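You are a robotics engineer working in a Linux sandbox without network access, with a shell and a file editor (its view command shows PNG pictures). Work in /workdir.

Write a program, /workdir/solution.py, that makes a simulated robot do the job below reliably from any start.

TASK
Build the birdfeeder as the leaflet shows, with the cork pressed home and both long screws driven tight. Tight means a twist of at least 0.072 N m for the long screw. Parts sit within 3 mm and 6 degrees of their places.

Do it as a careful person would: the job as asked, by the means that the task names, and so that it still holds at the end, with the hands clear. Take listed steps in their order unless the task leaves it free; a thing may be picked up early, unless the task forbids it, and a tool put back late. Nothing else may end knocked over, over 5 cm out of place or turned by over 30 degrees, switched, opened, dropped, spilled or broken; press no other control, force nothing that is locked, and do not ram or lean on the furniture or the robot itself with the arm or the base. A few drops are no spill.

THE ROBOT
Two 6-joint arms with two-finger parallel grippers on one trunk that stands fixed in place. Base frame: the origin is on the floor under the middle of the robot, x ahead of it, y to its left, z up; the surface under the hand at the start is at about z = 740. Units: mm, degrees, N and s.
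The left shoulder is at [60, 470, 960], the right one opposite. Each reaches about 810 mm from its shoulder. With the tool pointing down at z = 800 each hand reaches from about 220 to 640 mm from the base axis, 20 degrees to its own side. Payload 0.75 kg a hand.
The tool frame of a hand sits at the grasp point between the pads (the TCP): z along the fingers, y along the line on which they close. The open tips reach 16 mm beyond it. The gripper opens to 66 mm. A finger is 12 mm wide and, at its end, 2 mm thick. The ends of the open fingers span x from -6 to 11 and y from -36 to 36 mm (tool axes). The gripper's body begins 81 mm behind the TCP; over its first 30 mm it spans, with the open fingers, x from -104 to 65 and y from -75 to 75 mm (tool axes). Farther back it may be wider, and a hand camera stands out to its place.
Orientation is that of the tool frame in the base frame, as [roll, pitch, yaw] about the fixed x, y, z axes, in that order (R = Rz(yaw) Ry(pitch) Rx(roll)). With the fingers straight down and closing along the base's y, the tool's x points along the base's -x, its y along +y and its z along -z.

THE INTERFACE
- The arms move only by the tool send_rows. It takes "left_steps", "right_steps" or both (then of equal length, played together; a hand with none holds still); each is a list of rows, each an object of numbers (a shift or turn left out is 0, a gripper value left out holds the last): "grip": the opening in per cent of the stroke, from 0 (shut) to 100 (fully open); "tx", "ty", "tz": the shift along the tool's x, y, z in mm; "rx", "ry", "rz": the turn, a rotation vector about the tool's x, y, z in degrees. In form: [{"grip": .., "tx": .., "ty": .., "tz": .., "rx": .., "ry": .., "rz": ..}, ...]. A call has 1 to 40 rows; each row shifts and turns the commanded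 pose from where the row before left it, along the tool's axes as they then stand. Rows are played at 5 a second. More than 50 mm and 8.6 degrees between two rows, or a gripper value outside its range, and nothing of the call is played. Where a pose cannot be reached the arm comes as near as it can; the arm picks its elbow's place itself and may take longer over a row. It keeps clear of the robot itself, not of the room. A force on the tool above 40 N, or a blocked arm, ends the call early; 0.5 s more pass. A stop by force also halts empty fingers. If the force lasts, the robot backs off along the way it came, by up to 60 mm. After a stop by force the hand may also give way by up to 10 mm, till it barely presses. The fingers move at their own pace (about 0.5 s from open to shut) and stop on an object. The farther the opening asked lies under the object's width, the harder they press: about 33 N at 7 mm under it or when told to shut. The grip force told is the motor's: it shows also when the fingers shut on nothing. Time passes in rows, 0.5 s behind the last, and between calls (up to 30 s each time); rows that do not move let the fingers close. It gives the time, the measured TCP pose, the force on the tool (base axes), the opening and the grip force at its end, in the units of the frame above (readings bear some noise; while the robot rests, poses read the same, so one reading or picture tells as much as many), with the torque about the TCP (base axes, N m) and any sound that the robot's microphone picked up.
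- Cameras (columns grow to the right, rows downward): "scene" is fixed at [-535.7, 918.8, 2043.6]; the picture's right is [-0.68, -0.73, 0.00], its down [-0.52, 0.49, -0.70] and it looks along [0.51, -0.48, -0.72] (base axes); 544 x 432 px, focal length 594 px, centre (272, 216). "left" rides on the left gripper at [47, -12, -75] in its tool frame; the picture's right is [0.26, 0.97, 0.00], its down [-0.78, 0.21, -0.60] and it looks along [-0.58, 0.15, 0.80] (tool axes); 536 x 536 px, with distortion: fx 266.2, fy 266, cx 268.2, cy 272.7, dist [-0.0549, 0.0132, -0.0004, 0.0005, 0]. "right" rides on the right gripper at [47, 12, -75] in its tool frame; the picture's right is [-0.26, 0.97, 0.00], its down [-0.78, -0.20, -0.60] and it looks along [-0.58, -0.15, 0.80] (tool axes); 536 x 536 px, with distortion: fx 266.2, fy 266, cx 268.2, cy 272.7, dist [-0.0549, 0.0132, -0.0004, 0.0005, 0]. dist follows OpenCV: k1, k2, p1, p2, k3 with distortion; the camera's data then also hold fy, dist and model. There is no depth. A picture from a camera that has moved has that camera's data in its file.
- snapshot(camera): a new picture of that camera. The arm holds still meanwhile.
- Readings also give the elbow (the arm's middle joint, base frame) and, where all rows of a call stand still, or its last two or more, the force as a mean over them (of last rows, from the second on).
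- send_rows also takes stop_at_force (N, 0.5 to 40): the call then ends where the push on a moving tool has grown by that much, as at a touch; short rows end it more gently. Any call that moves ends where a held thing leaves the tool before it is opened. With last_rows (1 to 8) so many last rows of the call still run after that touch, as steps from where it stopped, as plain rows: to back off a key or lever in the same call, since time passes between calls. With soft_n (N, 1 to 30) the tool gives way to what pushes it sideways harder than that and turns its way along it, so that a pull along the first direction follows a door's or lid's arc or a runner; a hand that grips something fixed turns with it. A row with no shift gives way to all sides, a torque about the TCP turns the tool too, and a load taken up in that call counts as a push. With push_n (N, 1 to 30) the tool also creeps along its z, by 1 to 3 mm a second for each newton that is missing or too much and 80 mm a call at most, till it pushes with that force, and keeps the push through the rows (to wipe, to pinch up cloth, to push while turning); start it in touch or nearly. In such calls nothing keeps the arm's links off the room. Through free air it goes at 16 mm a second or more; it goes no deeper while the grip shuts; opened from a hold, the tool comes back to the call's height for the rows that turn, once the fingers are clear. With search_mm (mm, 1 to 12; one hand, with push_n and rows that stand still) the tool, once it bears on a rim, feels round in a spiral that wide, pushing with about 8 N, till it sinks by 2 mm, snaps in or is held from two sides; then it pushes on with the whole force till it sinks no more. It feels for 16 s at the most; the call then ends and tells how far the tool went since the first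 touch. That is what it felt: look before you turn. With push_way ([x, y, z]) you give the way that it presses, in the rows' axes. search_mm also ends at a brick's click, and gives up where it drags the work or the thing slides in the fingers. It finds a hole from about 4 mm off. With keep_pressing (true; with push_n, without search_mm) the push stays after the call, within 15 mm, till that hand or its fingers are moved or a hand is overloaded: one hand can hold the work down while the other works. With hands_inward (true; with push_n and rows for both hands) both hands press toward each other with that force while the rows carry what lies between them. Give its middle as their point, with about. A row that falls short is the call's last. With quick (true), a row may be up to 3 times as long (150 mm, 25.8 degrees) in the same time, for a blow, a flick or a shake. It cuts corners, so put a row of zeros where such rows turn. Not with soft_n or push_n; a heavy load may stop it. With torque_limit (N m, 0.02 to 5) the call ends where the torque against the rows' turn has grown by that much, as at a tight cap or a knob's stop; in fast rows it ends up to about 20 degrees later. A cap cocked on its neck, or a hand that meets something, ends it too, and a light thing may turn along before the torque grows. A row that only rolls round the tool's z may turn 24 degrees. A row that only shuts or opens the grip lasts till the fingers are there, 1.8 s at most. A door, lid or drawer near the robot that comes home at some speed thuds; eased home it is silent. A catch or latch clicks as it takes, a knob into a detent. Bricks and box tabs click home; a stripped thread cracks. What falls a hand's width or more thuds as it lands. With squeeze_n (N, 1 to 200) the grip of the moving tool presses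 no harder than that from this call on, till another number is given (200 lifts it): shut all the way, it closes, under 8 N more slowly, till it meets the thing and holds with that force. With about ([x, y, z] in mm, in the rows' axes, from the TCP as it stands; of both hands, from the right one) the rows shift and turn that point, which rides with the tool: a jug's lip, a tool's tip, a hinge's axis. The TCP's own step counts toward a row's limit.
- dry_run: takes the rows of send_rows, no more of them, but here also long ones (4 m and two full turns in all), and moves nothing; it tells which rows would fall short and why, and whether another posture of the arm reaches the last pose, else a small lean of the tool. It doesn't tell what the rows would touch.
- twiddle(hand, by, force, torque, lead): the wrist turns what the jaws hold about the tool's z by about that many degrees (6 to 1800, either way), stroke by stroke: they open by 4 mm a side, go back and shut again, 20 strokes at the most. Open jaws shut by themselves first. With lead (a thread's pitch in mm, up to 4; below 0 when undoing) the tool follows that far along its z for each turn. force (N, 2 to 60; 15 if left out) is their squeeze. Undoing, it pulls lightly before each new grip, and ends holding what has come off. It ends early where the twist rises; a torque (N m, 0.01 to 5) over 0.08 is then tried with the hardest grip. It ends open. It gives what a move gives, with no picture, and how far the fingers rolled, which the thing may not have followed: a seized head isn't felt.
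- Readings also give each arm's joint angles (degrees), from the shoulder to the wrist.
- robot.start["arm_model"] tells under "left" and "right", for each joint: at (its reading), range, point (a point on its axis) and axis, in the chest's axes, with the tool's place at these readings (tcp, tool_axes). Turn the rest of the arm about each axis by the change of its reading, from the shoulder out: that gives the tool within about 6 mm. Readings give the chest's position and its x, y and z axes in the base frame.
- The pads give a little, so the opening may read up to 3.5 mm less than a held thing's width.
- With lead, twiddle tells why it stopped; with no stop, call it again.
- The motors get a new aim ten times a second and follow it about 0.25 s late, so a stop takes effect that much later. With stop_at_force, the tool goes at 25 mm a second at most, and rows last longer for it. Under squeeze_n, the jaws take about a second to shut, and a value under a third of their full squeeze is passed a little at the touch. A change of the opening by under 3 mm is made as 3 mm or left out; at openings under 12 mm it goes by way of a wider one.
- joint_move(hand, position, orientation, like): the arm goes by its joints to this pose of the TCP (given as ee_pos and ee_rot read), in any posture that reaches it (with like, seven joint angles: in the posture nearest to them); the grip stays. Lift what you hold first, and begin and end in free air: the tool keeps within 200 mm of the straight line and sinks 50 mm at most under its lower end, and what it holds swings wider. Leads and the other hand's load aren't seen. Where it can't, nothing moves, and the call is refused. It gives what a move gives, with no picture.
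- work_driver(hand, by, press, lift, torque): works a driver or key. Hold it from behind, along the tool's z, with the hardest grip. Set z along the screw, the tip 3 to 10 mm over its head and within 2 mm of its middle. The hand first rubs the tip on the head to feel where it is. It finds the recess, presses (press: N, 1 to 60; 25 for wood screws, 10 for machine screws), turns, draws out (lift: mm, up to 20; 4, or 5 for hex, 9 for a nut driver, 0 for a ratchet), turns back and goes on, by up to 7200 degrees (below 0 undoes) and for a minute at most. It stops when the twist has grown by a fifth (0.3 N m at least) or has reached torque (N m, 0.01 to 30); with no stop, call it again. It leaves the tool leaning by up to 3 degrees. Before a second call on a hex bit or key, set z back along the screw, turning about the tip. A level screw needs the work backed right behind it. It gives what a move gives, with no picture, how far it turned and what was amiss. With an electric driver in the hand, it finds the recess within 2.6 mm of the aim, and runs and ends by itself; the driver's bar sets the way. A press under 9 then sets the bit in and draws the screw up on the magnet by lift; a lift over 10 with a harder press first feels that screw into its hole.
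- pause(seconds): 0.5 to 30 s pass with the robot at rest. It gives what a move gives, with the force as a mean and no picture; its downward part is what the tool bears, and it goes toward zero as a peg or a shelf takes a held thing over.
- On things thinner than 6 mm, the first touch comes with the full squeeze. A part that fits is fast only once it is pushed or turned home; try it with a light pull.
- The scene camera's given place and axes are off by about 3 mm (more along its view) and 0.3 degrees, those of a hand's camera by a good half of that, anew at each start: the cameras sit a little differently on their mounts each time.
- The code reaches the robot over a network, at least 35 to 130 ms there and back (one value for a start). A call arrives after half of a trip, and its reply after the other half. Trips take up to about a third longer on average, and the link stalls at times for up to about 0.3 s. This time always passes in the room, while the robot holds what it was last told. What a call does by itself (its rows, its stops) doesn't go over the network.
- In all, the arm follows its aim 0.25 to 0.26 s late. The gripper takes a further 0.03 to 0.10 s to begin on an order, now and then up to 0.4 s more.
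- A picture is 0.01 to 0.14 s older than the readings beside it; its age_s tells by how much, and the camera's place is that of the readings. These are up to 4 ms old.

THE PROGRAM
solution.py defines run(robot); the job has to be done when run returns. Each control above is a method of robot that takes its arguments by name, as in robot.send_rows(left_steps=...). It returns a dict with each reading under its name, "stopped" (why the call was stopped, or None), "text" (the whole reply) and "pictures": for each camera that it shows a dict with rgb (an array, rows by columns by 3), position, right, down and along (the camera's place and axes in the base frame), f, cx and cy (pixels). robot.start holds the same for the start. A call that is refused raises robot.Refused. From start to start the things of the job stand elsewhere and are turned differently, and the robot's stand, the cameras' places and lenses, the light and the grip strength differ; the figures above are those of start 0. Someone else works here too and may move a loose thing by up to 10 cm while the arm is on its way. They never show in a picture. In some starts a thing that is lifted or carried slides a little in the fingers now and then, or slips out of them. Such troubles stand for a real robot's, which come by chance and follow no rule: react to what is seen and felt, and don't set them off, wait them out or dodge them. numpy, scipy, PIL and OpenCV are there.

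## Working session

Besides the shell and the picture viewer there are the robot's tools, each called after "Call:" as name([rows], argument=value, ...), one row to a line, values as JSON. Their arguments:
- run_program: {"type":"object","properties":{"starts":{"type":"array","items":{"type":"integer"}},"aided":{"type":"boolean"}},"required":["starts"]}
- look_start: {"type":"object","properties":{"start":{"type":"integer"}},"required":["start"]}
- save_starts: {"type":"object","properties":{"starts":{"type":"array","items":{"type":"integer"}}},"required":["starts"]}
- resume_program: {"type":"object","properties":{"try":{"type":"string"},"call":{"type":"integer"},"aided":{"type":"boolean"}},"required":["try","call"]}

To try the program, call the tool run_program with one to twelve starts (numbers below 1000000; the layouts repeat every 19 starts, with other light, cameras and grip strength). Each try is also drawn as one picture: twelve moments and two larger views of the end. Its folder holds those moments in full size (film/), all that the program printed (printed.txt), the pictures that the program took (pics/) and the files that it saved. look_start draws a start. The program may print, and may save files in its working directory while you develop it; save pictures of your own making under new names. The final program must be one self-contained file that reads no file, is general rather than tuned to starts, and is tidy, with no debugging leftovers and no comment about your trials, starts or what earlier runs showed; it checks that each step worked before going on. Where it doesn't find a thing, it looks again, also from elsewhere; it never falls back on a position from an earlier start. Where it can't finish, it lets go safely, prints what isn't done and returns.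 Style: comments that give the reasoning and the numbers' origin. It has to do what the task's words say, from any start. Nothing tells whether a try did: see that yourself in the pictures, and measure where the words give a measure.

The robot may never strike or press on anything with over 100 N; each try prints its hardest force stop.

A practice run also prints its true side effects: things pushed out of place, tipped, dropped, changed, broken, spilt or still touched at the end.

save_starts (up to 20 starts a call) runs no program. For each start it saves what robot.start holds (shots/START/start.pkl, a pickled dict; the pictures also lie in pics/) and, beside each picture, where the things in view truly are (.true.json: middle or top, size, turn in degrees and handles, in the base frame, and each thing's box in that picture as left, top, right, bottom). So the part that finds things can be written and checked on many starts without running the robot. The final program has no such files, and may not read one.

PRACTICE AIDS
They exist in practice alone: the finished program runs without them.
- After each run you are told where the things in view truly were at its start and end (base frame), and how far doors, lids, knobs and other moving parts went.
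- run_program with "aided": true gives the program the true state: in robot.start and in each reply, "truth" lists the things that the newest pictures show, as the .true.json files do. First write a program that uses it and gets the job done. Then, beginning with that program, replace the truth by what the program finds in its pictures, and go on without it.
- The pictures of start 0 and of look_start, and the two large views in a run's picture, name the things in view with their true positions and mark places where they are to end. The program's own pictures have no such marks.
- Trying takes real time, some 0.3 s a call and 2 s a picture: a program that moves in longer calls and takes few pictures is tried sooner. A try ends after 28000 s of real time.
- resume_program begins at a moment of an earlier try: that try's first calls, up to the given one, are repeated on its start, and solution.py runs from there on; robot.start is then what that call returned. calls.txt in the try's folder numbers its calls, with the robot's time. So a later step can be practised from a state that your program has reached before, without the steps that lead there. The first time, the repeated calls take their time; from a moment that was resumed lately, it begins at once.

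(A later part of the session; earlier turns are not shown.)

Call:
run_program(starts=[106,107,108,109,110,111,112,113,114,115,116,117], aided=true)

```text
start 106: the program ran to its end; ended at 1284 s after 540 calls; force stops 0; side effects: none; picture: runs/041_start106/film.png
truly, at the start (base frame, mm): feeder base middle [470.0, -36.0, 754.0], turned -95.0 degrees; seed wedge middle [270.0, -22.0, 756.0], turned -121.0 degrees; feeder gable middle [457.0, 403.0, 790.0], turned -81.0 degrees; clear pane middle [460.0, 215.0, 782.0], turned -90.0 degrees; feeder perch middle [257.0, 184.0, 746.0], turned -83.0 degrees; feeder gable middle [317.0, 401.0, 790.0], turned -65.0 degrees; clear pane middle [520.0, 215.0, 782.0], turned -90.0 degrees; feeder perch middle [400.0, 239.0, 746.0], turned -87.0 degrees; green feeder roof middle [387.0, -292.0, 761.0], turned -99.0 degrees; feeder hanger middle [637.0, -126.0, 771.0], turned 77.0 degrees; filler cork middle [262.0, -120.0, 752.0], turned -20.0 degrees; long screw middle [530.0, -210.0, 812.0], turned -90.0 degrees; long screw middle [530.0, -260.0, 812.0], turned -90.0 degrees; electric cross screwdriver middle [529.0, -382.0, 899.0], turned -90.0 degrees; way bar (green end pushed in: it drives in; red: o middle [524.0, -382.0, 848.0], slid to 5.0 (shut -5.0, open 5.0); electric cross screwdriver shaft middle [530.0, -382.0, 795.0], turned to 0.0 degrees (shut 0.0, open 360.0)
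truly, at the end (base frame, mm): feeder base middle [338.0, -161.0, 754.0], turned -92.0 degrees; seed wedge middle [339.0, -160.0, 772.0], turned 88.0 degrees; feeder gable middle [341.0, -85.0, 806.0], turned -92.0 degrees; feeder perch middle [244.0, -157.0, 756.0], turned -92.0 degrees; feeder gable middle [336.0, -235.0, 806.0], turned 88.0 degrees; clear pane middle [302.0, -159.0, 812.0], turned -92.0 degrees; feeder perch middle [432.0, -163.0, 756.0], turned -92.0 degrees; green feeder roof middle [339.0, -160.0, 853.0], turned -92.0 degrees; feeder hanger middle [339.0, -161.0, 905.0], turned 88.0 degrees; filler cork middle [339.0, -160.0, 874.0], turned -23.0 degrees; long screw middle [336.0, -236.0, 815.0], turned -132.0 degrees; long screw middle [340.0, -86.0, 815.0], turned -103.0 degrees; electric cross screwdriver middle [529.0, -385.0, 899.0], turned -91.0 degrees; cross screwdriver middle [530.0, -466.0, 841.0], turned -90.0 degrees; way bar (green end pushed in: it drives in; red: o middle [525.0, -384.0, 848.0], slid to 5.0 (shut -5.0, open 5.0); electric cross screwdriver shaft middle [530.0, -383.0, 795.0], turned to -4800.9 degrees (shut 0.0, open 360.0)
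truly, parts that move: way bar (green end pushed in: it drives in; red: o slides from -5 (shut) to 5 (open) mm: 5 at the start, 5 to 5 on the way, 5 at the end; electric cross screwdriver shaft turns from 0 (shut) to 360 (open) degrees: 0 at the start, -4800.9 to 0 on the way, -4800.9 at the end
The birdfeeder is built.
calls 540 sim 1284 real 1435 cpu 119 MB 374

start 107: the program ran to its end; ended at 1530 s after 579 calls; force stops 0; side effects: none; picture: runs/041_start107/film.png
truly, at the start (base frame, mm): feeder base middle [390.0, -54.0, 754.0], turned 6.0 degrees; seed wedge middle [208.0, 50.0, 756.0], turned -88.0 degrees; feeder gable middle [468.0, 411.0, 790.0], turned -69.0 degrees; clear pane middle [410.0, 215.0, 782.0], turned -90.0 degrees; feeder perch middle [336.0, 221.0, 746.0], turned -93.0 degrees; feeder gable middle [340.0, 433.0, 790.0], turned -107.0 degrees; clear pane middle [470.0, 215.0, 782.0], turned -90.0 degrees; feeder perch middle [299.0, 240.0, 756.0], turned -90.0 degrees; green feeder roof middle [276.0, -347.0, 761.0], turned -109.0 degrees; feeder hanger middle [641.0, -254.0, 771.0], turned 92.0 degrees; filler cork middle [231.0, -81.0, 752.0], turned -57.0 degrees; long screw middle [480.0, -210.0, 812.0], turned -90.0 degrees; long screw middle [480.0, -260.0, 812.0], turned -90.0 degrees; electric cross screwdriver middle [479.0, -383.0, 899.0], turned -90.0 degrees; way bar (green end pushed in: it drives in; red: o middle [474.0, -383.0, 848.0], slid to 5.0 (shut -5.0, open 5.0); leaflet middle [663.0, 132.0, 873.0], turned -86.0 degrees
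truly, at the end (base frame, mm): feeder base middle [343.0, -158.0, 754.0], turned -92.0 degrees; seed wedge middle [343.0, -158.0, 772.0], turned 88.0 degrees; feeder gable middle [345.0, -83.0, 806.0], turned -92.0 degrees; feeder perch middle [249.0, -155.0, 756.0], turned -92.0 degrees; feeder gable middle [341.0, -233.0, 806.0], turned 88.0 degrees; clear pane middle [306.0, -157.0, 812.0], turned -92.0 degrees; feeder perch middle [437.0, -160.0, 756.0], turned -92.0 degrees; green feeder roof middle [343.0, -158.0, 853.0], turned -92.0 degrees; feeder hanger middle [344.0, -158.0, 905.0], turned 88.0 degrees; filler cork middle [343.0, -158.0, 874.0], turned -60.0 degrees; long screw middle [345.0, -83.0, 815.0], turned -127.0 degrees; long screw middle [341.0, -233.0, 815.0], turned -144.0 degrees; electric cross screwdriver middle [480.0, -385.0, 899.0], turned -91.0 degrees; cross screwdriver middle [480.0, -466.0, 841.0], turned -90.0 degrees; way bar (green end pushed in: it drives in; red: o middle [475.0, -384.0, 848.0], slid to 5.0 (shut -5.0, open 5.0); electric cross screwdriver shaft middle [480.0, -383.0, 795.0], turned to -4865.1 degrees (shut 0.0, open 360.0)
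truly, parts that move: way bar (green end pushed in: it drives in; red: o slides from -5 (shut) to 5 (open) mm: 5 at the start, 5 to 5 on the way, 5 at the end; electric cross screwdriver shaft turns from 0 (shut) to 360 (open) degrees: 0 at the start, -4865.1 to 0 on the way, -4865.1 at the end
the hanger: it is out of reach
the hanger: it is out of reach
the hanger: it is out of reach
The birdfeeder is built.
calls 579 sim 1530 real 1953 cpu 519 MB 371

start 108: the program ran to its end; ended at 1291 s after 556 calls; force stops 0; side effects: none; picture: runs/041_start108/film.png
truly, at the start (base frame, mm): feeder base middle [473.0, -37.0, 754.0], turned 101.0 degrees; seed wedge middle [296.0, 30.0, 756.0], turned -96.0 degrees; feeder gable middle [605.0, 326.0, 790.0], turned -97.0 degrees; clear pane middle [460.0, 215.0, 782.0], turned -90.0 degrees; feeder perch middle [229.0, 250.0, 746.0], turned -95.0 degrees; feeder gable middle [436.0, 354.0, 790.0], turned -91.0 degrees; clear pane middle [520.0, 215.0, 782.0], turned -90.0 degrees; feeder perch middle [381.0, 217.0, 746.0], turned -97.0 degrees; green feeder roof middle [295.0, -336.0, 761.0], turned -93.0 degrees; feeder hanger middle [447.0, -276.0, 771.0], turned -97.0 degrees; filler cork middle [253.0, -65.0, 752.0], turned -87.0 degrees; long screw middle [530.0, -210.0, 812.0], turned -90.0 degrees; long screw middle [530.0, -260.0, 812.0], turned -90.0 degrees; electric cross screwdriver middle [529.0, -383.0, 899.0], turned -90.0 degrees; way bar (green end pushed in: it drives in; red: o middle [524.0, -383.0, 848.0], slid to 5.0 (shut -5.0, open 5.0); electric cross screwdriver shaft middle [530.0, -383.0, 795.0], turned to 0.0 degrees (shut 0.0, open 360.0)
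truly, at the end (base frame, mm): feeder base middle [340.0, -158.0, 754.0], turned 87.0 degrees; seed wedge middle [340.0, -158.0, 772.0], turned -93.0 degrees; feeder gable middle [344.0, -83.0, 806.0], turned -93.0 degrees; feeder perch middle [434.0, -161.0, 756.0], turned -93.0 degrees; feeder gable middle [337.0, -233.0, 806.0], turned 87.0 degrees; clear pane middle [304.0, -156.0, 812.0], turned -93.0 degrees; feeder perch middle [246.0, -153.0, 756.0], turned -93.0 degrees; green feeder roof middle [341.0, -158.0, 853.0], turned -93.0 degrees; feeder hanger middle [341.0, -157.0, 905.0], turned -93.0 degrees; filler cork middle [341.0, -158.0, 874.0], turned -62.0 degrees; long screw middle [343.0, -83.0, 815.0], turned -136.0 degrees; long screw middle [337.0, -233.0, 815.0], turned -114.0 degrees; electric cross screwdriver middle [527.0, -381.0, 899.0], turned -90.0 degrees; cross screwdriver middle [530.0, -466.0, 841.0], turned -90.0 degrees; way bar (green end pushed in: it drives in; red: o middle [523.0, -382.0, 848.0], slid to 5.0 (shut -5.0, open 5.0); electric cross screwdriver shaft middle [530.0, -382.0, 795.0], turned to -7764.6 degrees (shut 0.0, open 360.0)
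truly, parts that move: way bar (green end pushed in: it drives in; red: o slides from -5 (shut) to 5 (open) mm: 5 at the start, 5 to 5 on the way, 5 at the end; electric cross screwdriver shaft turns from 0 (shut) to 360 (open) degrees: 0 at the start, -7764.6 to 0 on the way, -7764.6 at the end
The birdfeeder is built.
calls 556 sim 1291 real 1445 cpu 117 MB 385

start 109: the program ran to its end; ended at 543 s after 200 calls; force stops 0; side effects: none; picture: runs/041_start109/film.png
truly, at the start (base frame, mm): feeder base middle [429.0, -16.0, 754.0], turned -81.0 degrees; seed wedge middle [247.0, -9.0, 756.0], turned -103.0 degrees; feeder gable middle [533.0, 421.0, 790.0], turned -55.0 degrees; clear pane middle [460.0, 215.0, 782.0], turned -90.0 degrees; feeder perch middle [250.0, 210.0, 746.0], turned -73.0 degrees; feeder gable middle [264.0, 389.0, 790.0], turned -87.0 degrees; clear pane middle [520.0, 215.0, 782.0], turned -90.0 degrees; feeder perch middle [379.0, 244.0, 746.0], turned -91.0 degrees; green feeder roof middle [303.0, -339.0, 761.0], turned -97.0 degrees; feeder hanger middle [446.0, -258.0, 771.0], turned -83.0 degrees; filler cork middle [592.0, 11.0, 752.0], turned -2.0 degrees; long screw middle [530.0, -210.0, 812.0], turned -90.0 degrees; long screw middle [530.0, -260.0, 812.0], turned -90.0 degrees; electric cross screwdriver middle [529.0, -383.0, 899.0], turned -90.0 degrees; way bar (green end pushed in: it drives in; red: o middle [524.0, -383.0, 848.0], slid to 5.0 (shut -5.0, open 5.0); electric cross screwdriver shaft middle [530.0, -383.0, 795.0], turned to 0.0 degrees (shut 0.0, open 360.0)
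truly, at the end (base frame, mm): feeder base middle [343.0, -24.0, 754.0], turned -91.0 degrees; seed wedge middle [343.0, -24.0, 772.0], turned -91.0 degrees; feeder gable middle [345.0, 50.0, 806.0], turned -91.0 degrees; clear pane middle [460.0, 215.0, 782.0], turned -90.0 degrees; feeder perch middle [437.0, -27.0, 756.0], turned 89.0 degrees; feeder gable middle [512.0, -12.0, 790.0], turned 0.0 degrees; clear pane middle [520.0, 215.0, 782.0], turned -90.0 degrees; feeder perch middle [249.0, -23.0, 756.0], turned -91.0 degrees; green feeder roof middle [303.0, -339.0, 761.0], turned -97.0 degrees; feeder hanger middle [446.0, -258.0, 771.0], turned -83.0 degrees; filler cork middle [592.0, 11.0, 752.0], turned -2.0 degrees; long screw middle [530.0, -210.0, 812.0], turned -90.0 degrees; long screw middle [530.0, -260.0, 812.0], turned -90.0 degrees; electric cross screwdriver middle [529.0, -383.0, 899.0], turned -90.0 degrees; cross screwdriver middle [530.0, -466.0, 841.0], turned -90.0 degrees; way bar (green end pushed in: it drives in; red: o middle [524.0, -383.0, 848.0], slid to 5.0 (shut -5.0, open 5.0)
truly, parts that move: way bar (green end pushed in: it drives in; red: o slides from -5 (shut) to 5 (open) mm: 5 at the start, 5 to 5 on the way, 5 at the end; electric cross screwdriver shaft turns from 0 (shut) to 360 (open) degrees: 0 at the start, 0 to 0 on the way, 0 at the end
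the gable: the left arm cannot reach
Stopped: the left arm cannot reach. Not done: fitting the gable, fitting the pane, fitting the roof, fitting the cork, pressing the cork, fitting the hanger, fitting the screw, driving the screws.
calls 200 sim 543 real 635 cpu 59 MB 388

start 110: the program ran to its end; ended at 1299 s after 534 calls; force stops 0; side effects: none; picture: runs/041_start110/film.png
truly, at the start (base frame, mm): feeder base middle [537.0, 51.0, 754.0], turned -4.0 degrees; seed wedge middle [289.0, 132.0, 756.0], turned -87.0 degrees; feeder gable middle [651.0, 432.0, 790.0], turned -80.0 degrees; clear pane middle [510.0, 315.0, 782.0], turned -90.0 degrees; feeder perch middle [275.0, 340.0, 746.0], turned -89.0 degrees; feeder gable middle [509.0, 474.0, 790.0], turned -100.0 degrees; clear pane middle [570.0, 315.0, 782.0], turned -90.0 degrees; feeder perch middle [445.0, 295.0, 746.0], turned -94.0 degrees; green feeder roof middle [365.0, -224.0, 761.0], turned -92.0 degrees; feeder hanger middle [512.0, -234.0, 771.0], turned 85.0 degrees; filler cork middle [363.0, -7.0, 752.0], turned -125.0 degrees; long screw middle [580.0, -110.0, 812.0], turned -90.0 degrees; long screw middle [580.0, -160.0, 812.0], turned -90.0 degrees; electric cross screwdriver middle [579.0, -282.0, 899.0], turned -90.0 degrees; electric cross screwdriver shaft middle [580.0, -282.0, 795.0], turned to 0.0 degrees (shut 0.0, open 360.0); cross screwdriver middle [580.0, -366.0, 841.0], turned -90.0 degrees
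truly, at the end (base frame, mm): feeder base middle [329.0, -153.0, 754.0], turned -92.0 degrees; feeder gable middle [332.0, -78.0, 806.0], turned -92.0 degrees; feeder perch middle [234.0, -149.0, 756.0], turned -92.0 degrees; feeder gable middle [327.0, -228.0, 806.0], turned 88.0 degrees; feeder perch middle [423.0, -156.0, 756.0], turned -92.0 degrees; green feeder roof middle [329.0, -153.0, 853.0], turned -92.0 degrees; feeder hanger middle [329.0, -153.0, 905.0], turned -92.0 degrees; filler cork middle [329.0, -153.0, 874.0], turned -126.0 degrees; long screw middle [326.0, -228.0, 815.0], turned 137.0 degrees; cross screwdriver middle [580.0, -366.0, 841.0], turned -90.0 degrees; electric cross screwdriver middle [582.0, -281.0, 899.0], turned -91.0 degrees
truly, parts that move: electric cross screwdriver shaft turns from 0 (shut) to 360 (open) degrees: 0 at the start, -4783.8 to 0 on the way, -4783.8 at the end; way bar (green end pushed in: it drives in; red: o slides from -5 (shut) to 5 (open) mm: 5 at the start, 5 to 5 on the way, 5 at the end
putting the driver away: the right arm cannot reach
Stopped: the right arm cannot reach. Not done: driving the screws.
calls 534 sim 1299 real 1453 cpu 123 MB 387

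start 111: the program ran to its end; ended at 1078 s after 442 calls; force stops 0; side effects: feeder pane on the floor; picture: runs/041_start111/film.png
truly, at the start (base frame, mm): feeder base middle [508.0, 32.0, 754.0], turned -96.0 degrees; seed wedge middle [324.0, -26.0, 756.0], turned -58.0 degrees; feeder gable middle [566.0, 476.0, 790.0], turned -120.0 degrees; clear pane middle [510.0, 265.0, 782.0], turned -90.0 degrees; feeder perch middle [295.0, 290.0, 746.0], turned -96.0 degrees; feeder gable middle [382.0, 471.0, 790.0], turned -89.0 degrees; clear pane middle [570.0, 265.0, 782.0], turned -90.0 degrees; feeder perch middle [431.0, 274.0, 746.0], turned -95.0 degrees; green feeder roof middle [346.0, -261.0, 761.0], turned -94.0 degrees; feeder hanger middle [649.0, -199.0, 771.0], turned -115.0 degrees; filler cork middle [493.0, -221.0, 752.0], turned -66.0 degrees; long screw middle [580.0, -160.0, 812.0], turned -90.0 degrees; long screw middle [580.0, -210.0, 812.0], turned -90.0 degrees; electric cross screwdriver middle [579.0, -333.0, 899.0], turned -90.0 degrees; way bar (green end pushed in: it drives in; red: o middle [574.0, -333.0, 848.0], slid to 5.0 (shut -5.0, open 5.0); electric cross screwdriver shaft middle [580.0, -333.0, 795.0], turned to 0.0 degrees (shut 0.0, open 360.0)
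truly, at the end (base frame, mm): feeder base middle [347.0, 30.0, 754.0], turned -90.0 degrees; seed wedge middle [347.0, 30.0, 772.0], turned -90.0 degrees; feeder gable middle [336.0, 155.0, 771.0], turned 90.0 degrees; clear pane middle [510.0, 265.0, 782.0], turned -90.0 degrees; feeder perch middle [441.0, 29.0, 756.0], turned 90.0 degrees; feeder gable middle [342.0, -96.0, 770.0], turned -90.0 degrees; clear pane middle [339.0, 115.0, 1.0], turned -178.0 degrees; feeder perch middle [253.0, 29.0, 756.0], turned -90.0 degrees; green feeder roof middle [346.0, -263.0, 761.0], turned -93.0 degrees; filler cork middle [493.0, -221.0, 752.0], turned -66.0 degrees; long screw middle [580.0, -210.0, 812.0], turned -90.0 degrees; cross screwdriver middle [580.0, -416.0, 841.0], turned -90.0 degrees; electric cross screwdriver middle [579.0, -333.0, 899.0], turned -90.0 degrees; electric cross screwdriver shaft middle [580.0, -333.0, 795.0], turned to 0.0 degrees (shut 0.0, open 360.0)
truly, parts that move: way bar (green end pushed in: it drives in; red: o slides from -5 (shut) to 5 (open) mm: 5 at the start, 5 to 5 on the way, 5 at the end; electric cross screwdriver shaft turns from 0 (shut) to 360 (open) degrees: 0 at the start, 0 to 0 on the way, 0 at the end
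the pane: the left arm cannot reach
the pane: the grasp missed the pane
the pane: the grasp missed the pane
Stopped: gave up on the pane. Not done: fitting the pane, fitting the roof, fitting the cork, pressing the cork, fitting the hanger, fitting the screw, driving the screws.
calls 442 sim 1078 real 993 cpu 111 MB 374

start 112: the program ran to its end; ended at 1378 s after 550 calls; force stops 0; side effects: none; picture: runs/041_start112/film.png
truly, at the start (base frame, mm): feeder base middle [531.0, 47.0, 754.0], turned 86.0 degrees; seed wedge middle [307.0, 53.0, 756.0], turned -64.0 degrees; feeder gable middle [589.0, 406.0, 790.0], turned -65.0 degrees; clear pane middle [460.0, 265.0, 782.0], turned -90.0 degrees; feeder perch middle [220.0, 287.0, 746.0], turned -93.0 degrees; feeder gable middle [381.0, 448.0, 790.0], turned -115.0 degrees; clear pane middle [520.0, 265.0, 782.0], turned -90.0 degrees; feeder perch middle [393.0, 301.0, 746.0], turned -80.0 degrees; green feeder roof middle [301.0, -242.0, 761.0], turned -92.0 degrees; feeder hanger middle [447.0, -173.0, 771.0], turned -116.0 degrees; filler cork middle [375.0, -49.0, 752.0], turned -91.0 degrees; long screw middle [530.0, -160.0, 812.0], turned -90.0 degrees; long screw middle [530.0, -210.0, 812.0], turned -90.0 degrees; electric cross screwdriver middle [529.0, -332.0, 899.0], turned -90.0 degrees; cross screwdriver middle [530.0, -416.0, 841.0], turned -90.0 degrees
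truly, at the end (base frame, mm): feeder base middle [344.0, -157.0, 754.0], turned 89.0 degrees; seed wedge middle [343.0, -156.0, 772.0], turned -91.0 degrees; feeder gable middle [345.0, -81.0, 806.0], turned -91.0 degrees; feeder perch middle [438.0, -157.0, 756.0], turned -91.0 degrees; feeder gable middle [343.0, -231.0, 806.0], turned 89.0 degrees; clear pane middle [308.0, -155.0, 812.0], turned -91.0 degrees; feeder perch middle [249.0, -155.0, 756.0], turned -91.0 degrees; green feeder roof middle [344.0, -156.0, 853.0], turned -91.0 degrees; feeder hanger middle [344.0, -156.0, 905.0], turned -91.0 degrees; filler cork middle [344.0, -156.0, 874.0], turned -30.0 degrees; long screw middle [345.0, -82.0, 815.0], turned 89.0 degrees; long screw middle [343.0, -232.0, 815.0], turned -132.0 degrees; electric cross screwdriver middle [527.0, -335.0, 899.0], turned -91.0 degrees; cross screwdriver middle [530.0, -416.0, 841.0], turned -90.0 degrees; electric cross screwdriver shaft middle [530.0, -333.0, 795.0], turned to -15146.3 degrees (shut 0.0, open 360.0)
truly, parts that move: electric cross screwdriver shaft turns from 0 (shut) to 360 (open) degrees: 0 at the start, -15146.3 to 0 on the way, -15146.3 at the end; way bar (green end pushed in: it drives in; red: o slides from -5 (shut) to 5 (open) mm: 5 at the start, 5 to 5 on the way, 5 at the end
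The birdfeeder is built.
calls 550 sim 1378 real 1487 cpu 108 MB 373

start 113: the program ran to its end; ended at 1234 s after 498 calls; force stops 0; side effects: none; picture: runs/041_start113/film.png
truly, at the start (base frame, mm): feeder base middle [429.0, 10.0, 754.0], turned -114.0 degrees; seed wedge middle [245.0, 53.0, 756.0], turned -87.0 degrees; feeder gable middle [395.0, 445.0, 790.0], turned -56.0 degrees; clear pane middle [410.0, 265.0, 782.0], turned -90.0 degrees; feeder perch middle [205.0, 301.0, 746.0], turned -86.0 degrees; feeder gable middle [281.0, 486.0, 790.0], turned -95.0 degrees; clear pane middle [470.0, 265.0, 782.0], turned -90.0 degrees; feeder perch middle [333.0, 305.0, 746.0], turned -91.0 degrees; green feeder roof middle [266.0, -302.0, 761.0], turned -102.0 degrees; feeder hanger middle [416.0, -241.0, 771.0], turned -95.0 degrees; filler cork middle [245.0, -129.0, 752.0], turned -18.0 degrees; long screw middle [480.0, -160.0, 812.0], turned -90.0 degrees; long screw middle [480.0, -210.0, 812.0], turned -90.0 degrees; electric cross screwdriver middle [479.0, -333.0, 899.0], turned -90.0 degrees; cross screwdriver middle [480.0, -416.0, 841.0], turned -90.0 degrees; leaflet middle [742.0, 105.0, 873.0], turned -90.0 degrees
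truly, at the end (base frame, mm): feeder base middle [339.0, -156.0, 754.0], turned -92.0 degrees; seed wedge middle [339.0, -156.0, 772.0], turned 88.0 degrees; feeder gable middle [342.0, -81.0, 806.0], turned -92.0 degrees; feeder perch middle [245.0, -153.0, 756.0], turned -92.0 degrees; feeder gable middle [337.0, -231.0, 806.0], turned 88.0 degrees; clear pane middle [304.0, -155.0, 812.0], turned -92.0 degrees; feeder perch middle [434.0, -158.0, 756.0], turned -92.0 degrees; green feeder roof middle [339.0, -156.0, 853.0], turned 88.0 degrees; feeder hanger middle [339.0, -156.0, 905.0], turned -92.0 degrees; filler cork middle [339.0, -156.0, 874.0], turned -50.0 degrees; long screw middle [337.0, -231.0, 815.0], turned -127.0 degrees; long screw middle [341.0, -81.0, 815.0], turned -109.0 degrees; electric cross screwdriver middle [477.0, -332.0, 899.0], turned -90.0 degrees; cross screwdriver middle [480.0, -416.0, 841.0], turned -90.0 degrees; way bar (green end pushed in: it drives in; red: o middle [473.0, -332.0, 848.0], slid to 5.0 (shut -5.0, open 5.0); electric cross screwdriver shaft middle [480.0, -333.0, 795.0], turned to -4616.1 degrees (shut 0.0, open 360.0)
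truly, parts that move: electric cross screwdriver shaft turns from 0 (shut) to 360 (open) degrees: 0 at the start, -4616.1 to 0 on the way, -4616.1 at the end; way bar (green end pushed in: it drives in; red: o slides from -5 (shut) to 5 (open) mm: 5 at the start, 5 to 5 on the way, 5 at the end
The birdfeeder is built.
calls 498 sim 1234 real 1290 cpu 102 MB 387

start 114: the program ran to its end; ended at 1344 s after 562 calls; force stops 0; side effects: none; picture: runs/041_start114/film.png
truly, at the start (base frame, mm): feeder base middle [447.0, 30.0, 754.0], turned -104.0 degrees; seed wedge middle [261.0, 10.0, 756.0], turned -78.0 degrees; feeder gable middle [453.0, 395.0, 790.0], turned -99.0 degrees; clear pane middle [410.0, 265.0, 782.0], turned -90.0 degrees; feeder gable middle [261.0, 479.0, 790.0], turned -115.0 degrees; clear pane middle [470.0, 265.0, 782.0], turned -90.0 degrees; feeder perch middle [368.0, 313.0, 746.0], turned -92.0 degrees; green feeder roof middle [255.0, -278.0, 761.0], turned -84.0 degrees; feeder hanger middle [411.0, -225.0, 771.0], turned -105.0 degrees; filler cork middle [216.0, 136.0, 752.0], turned 28.0 degrees; long screw middle [480.0, -160.0, 812.0], turned -90.0 degrees; long screw middle [480.0, -210.0, 812.0], turned -90.0 degrees; electric cross screwdriver middle [479.0, -333.0, 899.0], turned -90.0 degrees; way bar (green end pushed in: it drives in; red: o middle [474.0, -333.0, 848.0], slid to 5.0 (shut -5.0, open 5.0); leaflet middle [746.0, 182.0, 873.0], turned -87.0 degrees; cross screwdriver middle [480.0, -416.0, 841.0], turned -90.0 degrees
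truly, at the end (base frame, mm): feeder base middle [342.0, -161.0, 754.0], turned -91.0 degrees; seed wedge middle [342.0, -160.0, 772.0], turned 89.0 degrees; feeder gable middle [344.0, -85.0, 806.0], turned -91.0 degrees; feeder perch middle [248.0, -159.0, 756.0], turned -91.0 degrees; feeder gable middle [341.0, -235.0, 806.0], turned 89.0 degrees; clear pane middle [306.0, -160.0, 812.0], turned -91.0 degrees; feeder perch middle [437.0, -161.0, 756.0], turned 89.0 degrees; green feeder roof middle [342.0, -160.0, 853.0], turned -91.0 degrees; feeder hanger middle [343.0, -160.0, 905.0], turned -91.0 degrees; filler cork middle [342.0, -160.0, 874.0], turned 56.0 degrees; long screw middle [344.0, -86.0, 815.0], turned -119.0 degrees; long screw middle [341.0, -236.0, 815.0], turned -131.0 degrees; electric cross screwdriver middle [477.0, -333.0, 899.0], turned -90.0 degrees; cross screwdriver middle [480.0, -416.0, 841.0], turned -90.0 degrees; way bar (green end pushed in: it drives in; red: o middle [473.0, -333.0, 848.0], slid to 5.0 (shut -5.0, open 5.0); electric cross screwdriver shaft middle [480.0, -333.0, 795.0], turned to -4714.6 degrees (shut 0.0, open 360.0)
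truly, parts that move: way bar (green end pushed in: it drives in; red: o slides from -5 (shut) to 5 (open) mm: 5 at the start, 5 to 5 on the way, 5 at the end; electric cross screwdriver shaft turns from 0 (shut) to 360 (open) degrees: 0 at the start, -4714.6 to 0 on the way, -4714.6 at the end
The birdfeeder is built.
calls 562 sim 1344 real 1489 cpu 121 MB 385

start 115: the program ran to its end; ended at 1188 s after 491 calls; force stops 0; side effects: none; picture: runs/041_start115/film.png
truly, at the start (base frame, mm): feeder base middle [467.0, 62.0, 754.0], turned 90.0 degrees; seed wedge middle [246.0, 108.0, 756.0], turned -82.0 degrees; feeder gable middle [495.0, 433.0, 790.0], turned -121.0 degrees; clear pane middle [460.0, 265.0, 782.0], turned -90.0 degrees; feeder perch middle [261.0, 302.0, 746.0], turned -89.0 degrees; feeder gable middle [364.0, 489.0, 790.0], turned -107.0 degrees; clear pane middle [520.0, 265.0, 782.0], turned -90.0 degrees; feeder perch middle [390.0, 338.0, 746.0], turned -88.0 degrees; green feeder roof middle [312.0, -206.0, 761.0], turned -90.0 degrees; feeder hanger middle [444.0, -233.0, 771.0], turned -96.0 degrees; filler cork middle [489.0, -102.0, 752.0], turned 147.0 degrees; long screw middle [530.0, -160.0, 812.0], turned -90.0 degrees; long screw middle [530.0, -210.0, 812.0], turned -90.0 degrees; electric cross screwdriver middle [529.0, -332.0, 899.0], turned -90.0 degrees; cross screwdriver middle [530.0, -416.0, 841.0], turned -90.0 degrees
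truly, at the end (base frame, mm): feeder base middle [340.0, -154.0, 754.0], turned 89.0 degrees; seed wedge middle [340.0, -154.0, 772.0], turned 89.0 degrees; feeder gable middle [342.0, -79.0, 806.0], turned -91.0 degrees; feeder perch middle [246.0, -151.0, 756.0], turned -91.0 degrees; feeder gable middle [339.0, -229.0, 806.0], turned 89.0 degrees; clear pane middle [304.0, -153.0, 812.0], turned -91.0 degrees; feeder perch middle [434.0, -155.0, 756.0], turned -91.0 degrees; green feeder roof middle [341.0, -154.0, 853.0], turned -91.0 degrees; feeder hanger middle [341.0, -154.0, 905.0], turned -91.0 degrees; filler cork middle [341.0, -154.0, 874.0], turned -155.0 degrees; long screw middle [342.0, -79.0, 815.0], turned -159.0 degrees; long screw middle [339.0, -229.0, 815.0], turned 128.0 degrees; electric cross screwdriver middle [527.0, -331.0, 899.0], turned -90.0 degrees; cross screwdriver middle [530.0, -416.0, 841.0], turned -90.0 degrees; electric cross screwdriver shaft middle [530.0, -333.0, 795.0], turned to -4973.0 degrees (shut 0.0, open 360.0)
truly, parts that move: electric cross screwdriver shaft turns from 0 (shut) to 360 (open) degrees: 0 at the start, -4973 to 0 on the way, -4973 at the end; way bar (green end pushed in: it drives in; red: o slides from -5 (shut) to 5 (open) mm: 5 at the start, 5 to 5 on the way, 5 at the end
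The birdfeeder is built.
calls 491 sim 1188 real 1313 cpu 106 MB 400

start 116: the program ran to its end; ended at 1542 s after 623 calls; force stops 0; side effects: none; picture: runs/041_start116/film.png
truly, at the start (base frame, mm): feeder base middle [532.0, 33.0, 754.0], turned -82.0 degrees; seed wedge middle [254.0, -25.0, 756.0], turned -67.0 degrees; feeder gable middle [478.0, 474.0, 790.0], turned -70.0 degrees; clear pane middle [460.0, 265.0, 782.0], turned -90.0 degrees; feeder perch middle [246.0, 269.0, 746.0], turned -81.0 degrees; feeder gable middle [337.0, 467.0, 790.0], turned -120.0 degrees; clear pane middle [520.0, 265.0, 782.0], turned -90.0 degrees; feeder perch middle [349.0, 290.0, 756.0], turned -90.0 degrees; green feeder roof middle [308.0, -235.0, 761.0], turned -86.0 degrees; feeder hanger middle [467.0, -261.0, 771.0], turned -95.0 degrees; filler cork middle [592.0, -157.0, 752.0], turned -120.0 degrees; long screw middle [530.0, -160.0, 812.0], turned -90.0 degrees; long screw middle [530.0, -210.0, 812.0], turned -90.0 degrees; electric cross screwdriver middle [529.0, -333.0, 899.0], turned -90.0 degrees; way bar (green end pushed in: it drives in; red: o middle [524.0, -333.0, 848.0], slid to 5.0 (shut -5.0, open 5.0); electric cross screwdriver shaft middle [530.0, -333.0, 795.0], turned to 0.0 degrees (shut 0.0, open 360.0)
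truly, at the end (base frame, mm): feeder base middle [341.0, -154.0, 754.0], turned -91.0 degrees; feeder gable middle [342.0, -79.0, 806.0], turned -91.0 degrees; feeder perch middle [246.0, -152.0, 756.0], turned -91.0 degrees; feeder gable middle [340.0, -229.0, 806.0], turned 89.0 degrees; feeder perch middle [435.0, -154.0, 756.0], turned -91.0 degrees; green feeder roof middle [342.0, -153.0, 853.0], turned -91.0 degrees; feeder hanger middle [342.0, -154.0, 905.0], turned 89.0 degrees; filler cork middle [342.0, -153.0, 874.0], turned -122.0 degrees; long screw middle [342.0, -79.0, 815.0], turned -166.0 degrees; long screw middle [340.0, -229.0, 815.0], turned -131.0 degrees; cross screwdriver middle [530.0, -416.0, 841.0], turned -90.0 degrees; electric cross screwdriver middle [528.0, -330.0, 899.0], turned -91.0 degrees; electric cross screwdriver shaft middle [530.0, -332.0, 795.0], turned to -6069.4 degrees (shut 0.0, open 360.0)
truly, parts that move: way bar (green end pushed in: it drives in; red: o slides from -5 (shut) to 5 (open) mm: 5 at the start, 5 to 5 on the way, 5 at the end; electric cross screwdriver shaft turns from 0 (shut) to 360 (open) degrees: 0 at the start, -6069.4 to 0 on the way, -6069.4 at the end
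the gable: the left arm was stopped: stopped in row 5 (left hand): the held thing left the tool; the commanded pose is now the measured one
The birdfeeder is built.
calls 623 sim 1542 real 1639 cpu 134 MB 386

start 117: the program ran to its end; ended at 1367 s after 560 calls; force stops 0; side effects: none; picture: runs/041_start117/film.png
truly, at the start (base frame, mm): feeder base middle [498.0, -21.0, 754.0], turned -175.0 degrees; seed wedge middle [408.0, 261.0, 756.0], turned -102.0 degrees; feeder gable middle [512.0, 353.0, 790.0], turned -63.0 degrees; clear pane middle [460.0, 215.0, 782.0], turned -90.0 degrees; feeder perch middle [239.0, 136.0, 746.0], turned -105.0 degrees; feeder gable middle [392.0, 377.0, 790.0], turned -83.0 degrees; clear pane middle [520.0, 215.0, 782.0], turned -90.0 degrees; feeder perch middle [349.0, 240.0, 756.0], turned -90.0 degrees; green feeder roof middle [367.0, -282.0, 761.0], turned -108.0 degrees; feeder hanger middle [671.0, -225.0, 771.0], turned -89.0 degrees; filler cork middle [258.0, -112.0, 752.0], turned -75.0 degrees; long screw middle [530.0, -210.0, 812.0], turned -90.0 degrees; long screw middle [530.0, -260.0, 812.0], turned -90.0 degrees; electric cross screwdriver middle [529.0, -382.0, 899.0], turned -90.0 degrees; way bar (green end pushed in: it drives in; red: o middle [524.0, -382.0, 848.0], slid to 5.0 (shut -5.0, open 5.0); cross screwdriver middle [530.0, -466.0, 841.0], turned -90.0 degrees
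truly, at the end (base frame, mm): feeder base middle [336.0, -163.0, 754.0], turned -92.0 degrees; seed wedge middle [336.0, -163.0, 772.0], turned 88.0 degrees; feeder gable middle [339.0, -88.0, 806.0], turned -92.0 degrees; feeder perch middle [242.0, -159.0, 756.0], turned -92.0 degrees; feeder gable middle [333.0, -238.0, 806.0], turned 88.0 degrees; clear pane middle [300.0, -161.0, 812.0], turned -92.0 degrees; feeder perch middle [430.0, -166.0, 756.0], turned -92.0 degrees; green feeder roof middle [336.0, -162.0, 853.0], turned 88.0 degrees; feeder hanger middle [336.0, -163.0, 905.0], turned -92.0 degrees; filler cork middle [336.0, -162.0, 874.0], turned -105.0 degrees; long screw middle [339.0, -88.0, 815.0], turned 123.0 degrees; long screw middle [334.0, -238.0, 815.0], turned -100.0 degrees; electric cross screwdriver middle [532.0, -385.0, 899.0], turned -90.0 degrees; cross screwdriver middle [530.0, -466.0, 841.0], turned -90.0 degrees; way bar (green end pushed in: it drives in; red: o middle [526.0, -384.0, 849.0], slid to 5.0 (shut -5.0, open 5.0); electric cross screwdriver shaft middle [530.0, -383.0, 795.0], turned to -7187.9 degrees (shut 0.0, open 360.0)
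truly, parts that move: way bar (green end pushed in: it drives in; red: o slides from -5 (shut) to 5 (open) mm: 5 at the start, 5 to 5 on the way, 5 at the end; electric cross screwdriver shaft turns from 0 (shut) to 360 (open) degrees: 0 at the start, -7187.9 to 0 on the way, -7187.9 at the end
The birdfeeder is built.
calls 560 sim 1367 real 1338 cpu 139 MB 385
```

```bash
cd /workdir; tail -22 runs/041_start109/notes.txt | cut -c1-170; echo; tail -14 runs/041_start110/notes.txt | cut -c1-170; echo;  grep -n "=====\|TROUBLE\|heard" runs/041_start111/notes.txt | tail -22
```

```text
168  431   settle [-1.11 -0.61 -0.21]
169  432 grip gable 17.40 [ 0.76 -0.82 0.65 -0.1  0.21 -0.1 ]
171  435   see l gable  253 [-6.4  1.06 0.9 -0.19 5.26 -3.03]
175  460 watch right 6 [0.73 0.79 0.83]
178  468   see lr base  1554 [-0.67 -0.12 -0.28 0.01 0.03 -0. ]
178  468   see lr gable  623 [ 0.25 0.23 0.15 0.13 -0.12 -0.06]
178  468   off [-4. -1.6 38.5 -0.3 0.4 0.2] sd [0.21 0.16 0.14 0.13 0.13 0.07]
181  477   see lr base  1328 [-0.53 0.08 0.11 0.  0.02 0.02]
181  477   see lr gable  608 [ 0.14 0.12 0.07 0.07 -0.07 -0.02]
181  477   off [-4.52 -4.59 15.79 -4.36 3.14 -0.35] sd [0.17 0.13 0.11 0.1 0.11 0.06]
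181  477   settle [ 1.47 -1.86 0.03]
182  480   settle [1.19 0.43 3.23]
186  487   see lr base  1329 [-0.59 -0.22 0.06 -0.  0.03 0.13]
186  487   see lr gable MOVED 138 > 510 [ 1.22 4.33 0.42 3.1 -0.87 0.11]
186  487   off [ 0.06 0.45 2.9  2.72 -0.85 0.04] sd [0.31 0.21 0.12 0.16 0.19 0.1 ]
186  487   splay 0.00
186  487 TROUBLE the gable the left arm cannot reach
186  487 ===== putting the gable away
186  487 plan gable left cost 3.69 grasp [ 19.6 27.2 -86.4]  goal [510.  0. 740.] 0.00 0.00
191  516   see l gable MOVED 258 > 321 [ 0.29 -0.07 -0.27 0.04 -0.12 0.32]
197  527   see l gable  306 [-1.93 -5.35 -0.3  0.02 -0.03 0.66]
197  527   slide gable 213 116 [-0. -6.]

517 1261 ===== putting the driver away
518 1264 watch left 1 [2.18]
520 1264   see rl driver block  219 [ 0.02 0.13 -0.07 0.01 -0.01 -0. ]
520 1264   see rl driver  208 [ 0.03 -0.04 -0.  -0.02 -0.01 -0.09]
520 1264   off [-0.6 -0. 81.6 0.4 0.1 -0.3] sd [0.71 0.61 0.32 0.28 0.29 0.6 ]
521 1270   go 68.14 [-0.29 1.67 -4.01 0.6  0.11 -0.04]
522 1272   go 68.14 [-0.95 0.38 -0.99 0.31 0.22 -0.06]
524 1272   see rl driver block  240 [ 0.  0.11 -0.22 0.01 -0.03 0. ]
524 1272   see rl driver  204 [ 0.02 0.  0.  0.  -0.01 -0.03]
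524 1272   off [-1.1 -1.1 67.7 0.4 0.3 -0. ] sd [0.65 0.54 0.32 0.25 0.27 0.54]
525 1276   go 57.64 [-0.53 -0.1  1.44 -0.03 0.08 -0.06]
526 1279   go 39.39 [ 0.33 -0.75 1.83 -0.09 -0.15 -0.26]
527 1282   go 19.70 [ 0.52 -1.  1.57 -0.2 -0.21 -0.01]
528 1285   go 0.00 [ 0.37 -1.07 0.09 -0.09 0.08 0.07]

24: 46  152 ===== the base
51: 71  204 ===== the base
64: 84  240 ===== the perch
94:111  299 ===== the perch
125:141  370 ===== the gable
150:170  449 ===== the gable
175:200  529 ===== the pane
212:228  589 ===== the pane
249:258  657 ===== the pane
285:286  716 ===== the pane
319:309  770 TROUBLE the pane the left arm cannot reach
320:310  774 ===== the pane
349:331  823 ===== the pane
386:360  890 ===== the pane
423:390  957 ===== the pane
454:414 1009 heard thud
460:417 1010 ===== the pane
469:425 1033 TROUBLE the pane the grasp missed the pane
470:425 1033 ===== the pane
481:439 1060 TROUBLE the pane the grasp missed the pane
```

```bash
cd /workdir && python dev/tr.py 041_start111 170 312 gable,pane | cut -c1-260
```

```text
170 snap seated? gable [0.37 0.58 0.09] [0.17 0.45 0.02 0.03 0.03 0.22]; ===== the gable; plan gable left cost 1.84 grasp [ 15.7 15.7 -89. ] goal [344.1 -44.3 755.9] 90.38 0 || gab(-75 0 66 y1 t0)
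173 snap  slide gable 160 71 [-0. -6.] 
175 snap  slide gable 180 54 [-0. -6.] 
177 send grip gable 17.50 [ 0.18 -0.02 0.24 0.11 0.15 -0.09] 
182 send  || gab(-75 0 66 y1 t0) gab(76 1 88 y1 t0)
183 join  || gab(-75 0 66 y1 t0) gab(76 1 88 y0 t0)
185 send  || gab(-75 0 66 y1 t0) gab(76 1 89 y0 t0)
187 snap  see lr gable MOVED 0 > 513 [ 0.48 0.18 -6.03 0.13 -0.28 0.12];  off [-0.3 -0.5 23. -0. -0.4 0.2] sd [0.21 0.21 0.14 0.15 0.14 0.1 ] 
188 join  || gab(-75 0 66 y1 t0) gab(76 1 90 y1 t0)
189 send  || gab(-75 0 66 y1 t0) gab(76 1 81 y0 t6)
191 snap  off [-3.8 -4.46 15.84 -4.4 3.21 0.04] sd [0.17 0.16 0.12 0.11 0.11 0.07] 
192 send  || gab(-75 0 66 y1 t0) gab(76 -0 66 y0 t1)
194 snap  see lr gable MOVED 0 > 422 [ 1.15 0.6 -2.53 0.4 -0.74 -0.09];  off [-0.09 -0.64 0.32 -0.09 -0.82 -0.18] sd [0.28 0.23 0.13 0.16 0.17 0.11];  splay 0.00 
195 send  || gab(-75 0 66 y1 t0) gab(76 -0 68 y0 t1)
196 send  || gab(-75 0 66 y1 t0) gab(75 -0 66 y0 t0)
200 snap seated? gable [0.08 0.33 0.43] [-0.07 -0.22 0.33 0.14 -0.17 0. ]; ===== the pane; plan pane left cost 0.14 grasp [ -0. -0. -180.] goal [307.8 29.8 778.4] 90.35 0 
206 send grip pane 2.00 [ 0.12 0.68 -0.35 -0.06 0.13 -0.11] 
209 send  || gab(-75 0 66 y1 t0) gab(75 -0 66 y0 t0) pan(-1 -36 166 y0 t1)
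210 snap  || gab(-75 0 66 y1 t0) gab(75 -0 66 y0 t0) pan(-2 -36 166 y0 t1)
211 snap  off [ 2.2 -0.6 93.2 -0.2 -0.1 -0.2] sd [0.27 0.14 0.19 0.09 0.2 0.12] || gab(-75 0 66 y1 t0) gab(75 -0 66 y0 t0) pan(-2 -37 166 y0 t1)
212 join  || gab(-75 0 66 y1 t0) gab(75 -0 66 y0 t0) pan(-2 -36 167 y0 t1)
213 send  || gab(-75 0 66 y1 t0) gab(75 -0 66 y0 t0) pan(8 -39 157 y0 t6)
215 snap  off [-10.9 2.3 84.6 -0.3 5.6 -0. ] sd [0.2 0.13 0.16 0.08 0.15 0.1 ] 
216 send  || gab(-75 0 66 y1 t0) gab(75 -0 66 y0 t0) pan(7 -39 157 y0 t6)
217 send  || gab(-75 -1 66 y0 t0) gab(75 -0 66 y0 t0) pan(-0 -36 128 y0 t0)
219 snap  see lr gable MOVED 148 > 214 [ 0.23 -0.16 -0.05 0.04 0.36 0.08];  off [ 0.7 -0.5 55.3 0.2 -0.4 0.1] sd [0.18 0.11 0.15 0.07 0.13 0.09];  splay -0.33 
220 send  go 36.88 [ 0.32 -0.18 -0.7 0.18 -0.15 0.04] || gab(-75 -1 66 y0 t0) gab(75 -0 66 y0 t0) pan(1 -36 109 y0 t0)
221 send  go 18.44 [ 1.29 0.27 -0.76 0.31 -0.23 0.03] || gab(-75 -1 66 y0 t0) gab(75 -0 66 y0 t0) pan(-0 -37 90 y0 t0)
222 send  go 0.00 [ 1.13 0.4 -0.53 0.24 -0.2 -0.07] || gab(-75 -1 66 y0 t0) gab(75 -0 66 y0 t0) pan(-0 -36 72 y0 t0)
228 snap  see lr gable MOVED 286 > 393 [ 0.05 -0.19 -0.14 -0.01 0.01 -0.59];  see lr pane MOVED 452 > 584 [-0.61 -0.61 1.27 0.23 -1.01 0.16]; seated? pane [0.62 0.81 2.54] [-0.61  
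231 snap  see l pane MOVED 390 > 561 [-0. -0.39 0.26 -0.55 0.06 -0.21] 
236 send grip pane 2.00 [ 0.21 -0.49 1.08 0.02 -0.11 -0.11] || gab(-75 0 66 y0 t0) gab(75 -0 66 y0 t0) pan(-0 -36 72 y0 t0)
237 send  || gab(-75 0 66 y0 t0) gab(75 -0 66 y0 t0) pan(-0 -36 106 y0 t0)
239 send  || gab(-77 -16 75 y-4 t0) gab(74 1 66 y0 t0) pan(-1 -38 166 y0 t1)
241 snap  off [ 0.7 2. 93.4 0. 0.8 -0.1] sd [0.25 0.14 0.22 0.09 0.23 0.11] 
242 send  || gab(-77 -16 75 y-4 t0) gab(74 1 66 y0 t0) pan(8 -40 157 y0 t6)
244 snap  off [-11.3 4. 84.3 -0. 6. -0.2] sd [0.19 0.12 0.17 0.08 0.16 0.09] 
245 send  || gab(-77 -16 75 y-4 t0) gab(74 1 66 y0 t0) pan(7 -41 159 y0 t6)
246 send  || gab(-125 -12 31 y0 t116) gab(75 1 66 y1 t0) pan(1 -36 127 y0 t0)
248 snap  see lr gable MOVED 199 > 277 [ 0.14 -0.09 -0. 0.03 -0.44 0.18];  off [-0.6 -0.7 54.2 0.1 0. -0.2] sd [0.17 0.1 0.16 0.07 0.14 0.08];  splay 0.21 
249 send  go 36.13 [ 0.52 -0.88 -1.54 0.1 -0.07 0.22] || gab(-125 -12 31 y0 t116) gab(75 1 66 y1 t0) pan(1 -36 108 y1 t0)
250 send  go 18.07 [ 0.08 -0.53 -1.07 0.02 -0.15 0.13] || gab(-125 -12 31 y0 t116) gab(75 1 66 y1 t1) pan(1 -36 90 y1 t0)
251 send  go 0.00 [ 0.23 -0.21 -0.93 0.06 -0.13 -0.08] || gab(-125 -12 31 y0 t116) gab(75 -0 66 y1 t0) pan(1 -36 72 y0 t0)
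253 send  || gab(-125 -12 31 y0 t116) gab(75 -0 66 y1 t0) pan(-2 -36 65 y0 t6)
258 snap  see lr pane MOVED 460 > 560 [-0.02 -0.3 -5.43 -0.28 4.83 -0.23]; seated? pane [ 0.28 0.6 11.44] [-0.03 -0.21 -5.4 -0.24 4.83 -0.23]; ===== the pane; plan pane left cost  
265 send grip pane 2.00 [ 0.05 1.26 0.07 -0.2 0.05 0.15] || gab(-125 -12 31 y0 t116) gab(75 1 66 y1 t0) pan(-2 -35 66 y0 t6)
266 send  || gab(-125 -12 31 y0 t116) gab(75 1 66 y1 t0) pan(-4 -36 98 y0 t5)
268 send  || gab(-125 -12 31 y0 t116) gab(74 1 66 y1 t0) pan(-1 -36 166 y0 t0)
269 snap  || gab(-125 -12 31 y0 t116) gab(74 1 66 y1 t0) pan(-0 -35 166 y0 t1)
270 snap  off [-0.3 -1.5 93.9 0. -0.2 -0.2] sd [0.28 0.15 0.23 0.1 0.25 0.12] 
271 send  || gab(-125 -12 31 y0 t116) gab(74 1 66 y1 t0) pan(7 -39 156 y0 t6)
273 snap  off [-10.2 2.1 84.3 -0.3 5.9 -0.2] sd [0.21 0.13 0.19 0.08 0.18 0.1 ] || gab(-125 -12 31 y0 t116) gab(74 1 66 y1 t0) pan(6 -39 156 y0 t6)
274 send  || gab(-125 -12 31 y0 t116) gab(75 -0 66 y0 t0) pan(-1 -36 126 y0 t0)
276 snap  off [ 1.4 -0.3 54.2 0.1 -0.4 -0.3] sd [0.2 0.12 0.16 0.07 0.14 0.09];  splay 0.13 
277 send  go 36.14 [ 1.06 0.22 -2.04 0.17 -0.12 0.1 ] || gab(-125 -12 31 y0 t116) gab(75 1 66 y0 t0) pan(-0 -36 106 y1 t0)
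278 send  go 18.07 [ 1.41 0.42 0.02 0.09 -0.1 0.11] || gab(-125 -12 31 y0 t116) gab(75 1 66 y0 t0) pan(-1 -36 90 y1 t0)
279 send  go 0.00 [-0.08 -0.59 -0.65 0.04 0.02 -0.19] || gab(-125 -12 31 y0 t116) gab(75 1 66 y1 t0) pan(1 -35 72 y0 t0)
281 send  || gab(-125 -12 31 y0 t116) gab(75 1 66 y1 t0) pan(-2 -35 65 y0 t6)
286 snap  see lr pane MOVED 357 > 444 [-0.03 -3.78 -5.43 -1.9 5.45 0.02]; seated? pane [ 0.35 3.88 12.25] [-0.04 -3.68 -5.4 -1.85 5.46 0.02]; ===== the pane; plan pane left cost 0 
292 send grip pane 2.00 [ 0.63 -0.33 -0.39 0.12 0.19 -0.1 ] 
293 send  || gab(-125 -12 31 y0 t116) gab(75 1 66 y1 t0) pan(-2 -35 97 y0 t6)
295 send  || gab(-124 -11 31 y0 t116) gab(71 -15 75 y4 t0) pan(1 -35 160 y0 t1)
297 snap  see lr base MOVED 1503 > 1742 [ 0.33 0.77 -0.04 -0.02 -0.02 -0.24];  see lr pane MOVED 110 > 524 [ 0.75 0.05 -7.29 0.11 -0.4 -0.15];  off [ 0. -1.1 87.5 0.1 -0.8 -0.1] s 
298 send  || gab(-124 -11 31 y0 t116) gab(71 -15 75 y4 t0) pan(8 -40 157 y0 t5)
300 snap  off [-10.2 3.4 84.7 0. 5.5 -0. ] sd [0.23 0.17 0.19 0.1 0.16 0.11] 
301 send  || gab(-125 -11 31 y0 t116) gab(126 -5 30 y0 t117) pan(10 -34 130 y0 t15)
303 snap  see lr pane MOVED 0 > 530 [-16.54 0.19 3.09 0.03 15.31 -0.13];  off [-17.8 -2.7 59.1 -0.2 15.1 -0.2] sd [0.32 0.2 0.23 0.13 0.24 0.16];  splay 0.10 
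304 send  || gab(-125 -11 31 y0 t116) gab(126 -5 30 y0 t117) pan(13 -32 151 y0 t16)
306 send  || gab(-125 -11 31 y0 t116) gab(126 -5 30 y0 t117) pan(-5 -39 156 y0 t5)
307 send  || gab(-125 -11 31 y0 t116) gab(126 -5 30 y0 t117) pan(-5 -39 157 y0 t5)
309 snap  off [ 8.9 1.9 85. -0.3 -5.6 -0. ] sd [0.26 0.18 0.21 0.1 0.18 0.11]; TROUBLE the pane the left arm cannot reach 
310 send ===== the pane; plan pane left cost 0.36 grasp [ -0. -0. -180.] goal [305.8 30.2 778.4] -89.69 0 || gab(-125 -11 31 y0 t116) gab(126 -5 30 y0 t117) pan(-6 -38 189 y1 t5)
311 send  || gab(-125 -11 31 y0 t116) gab(126 -5 30 y0 t117) pan(-8 -37 209 y-71 t14)
312 send  || gab(-125 -11 31 y0 t116) gab(126 -5 30 y0 t117) pan(2 -36 166 y0 t0)
```

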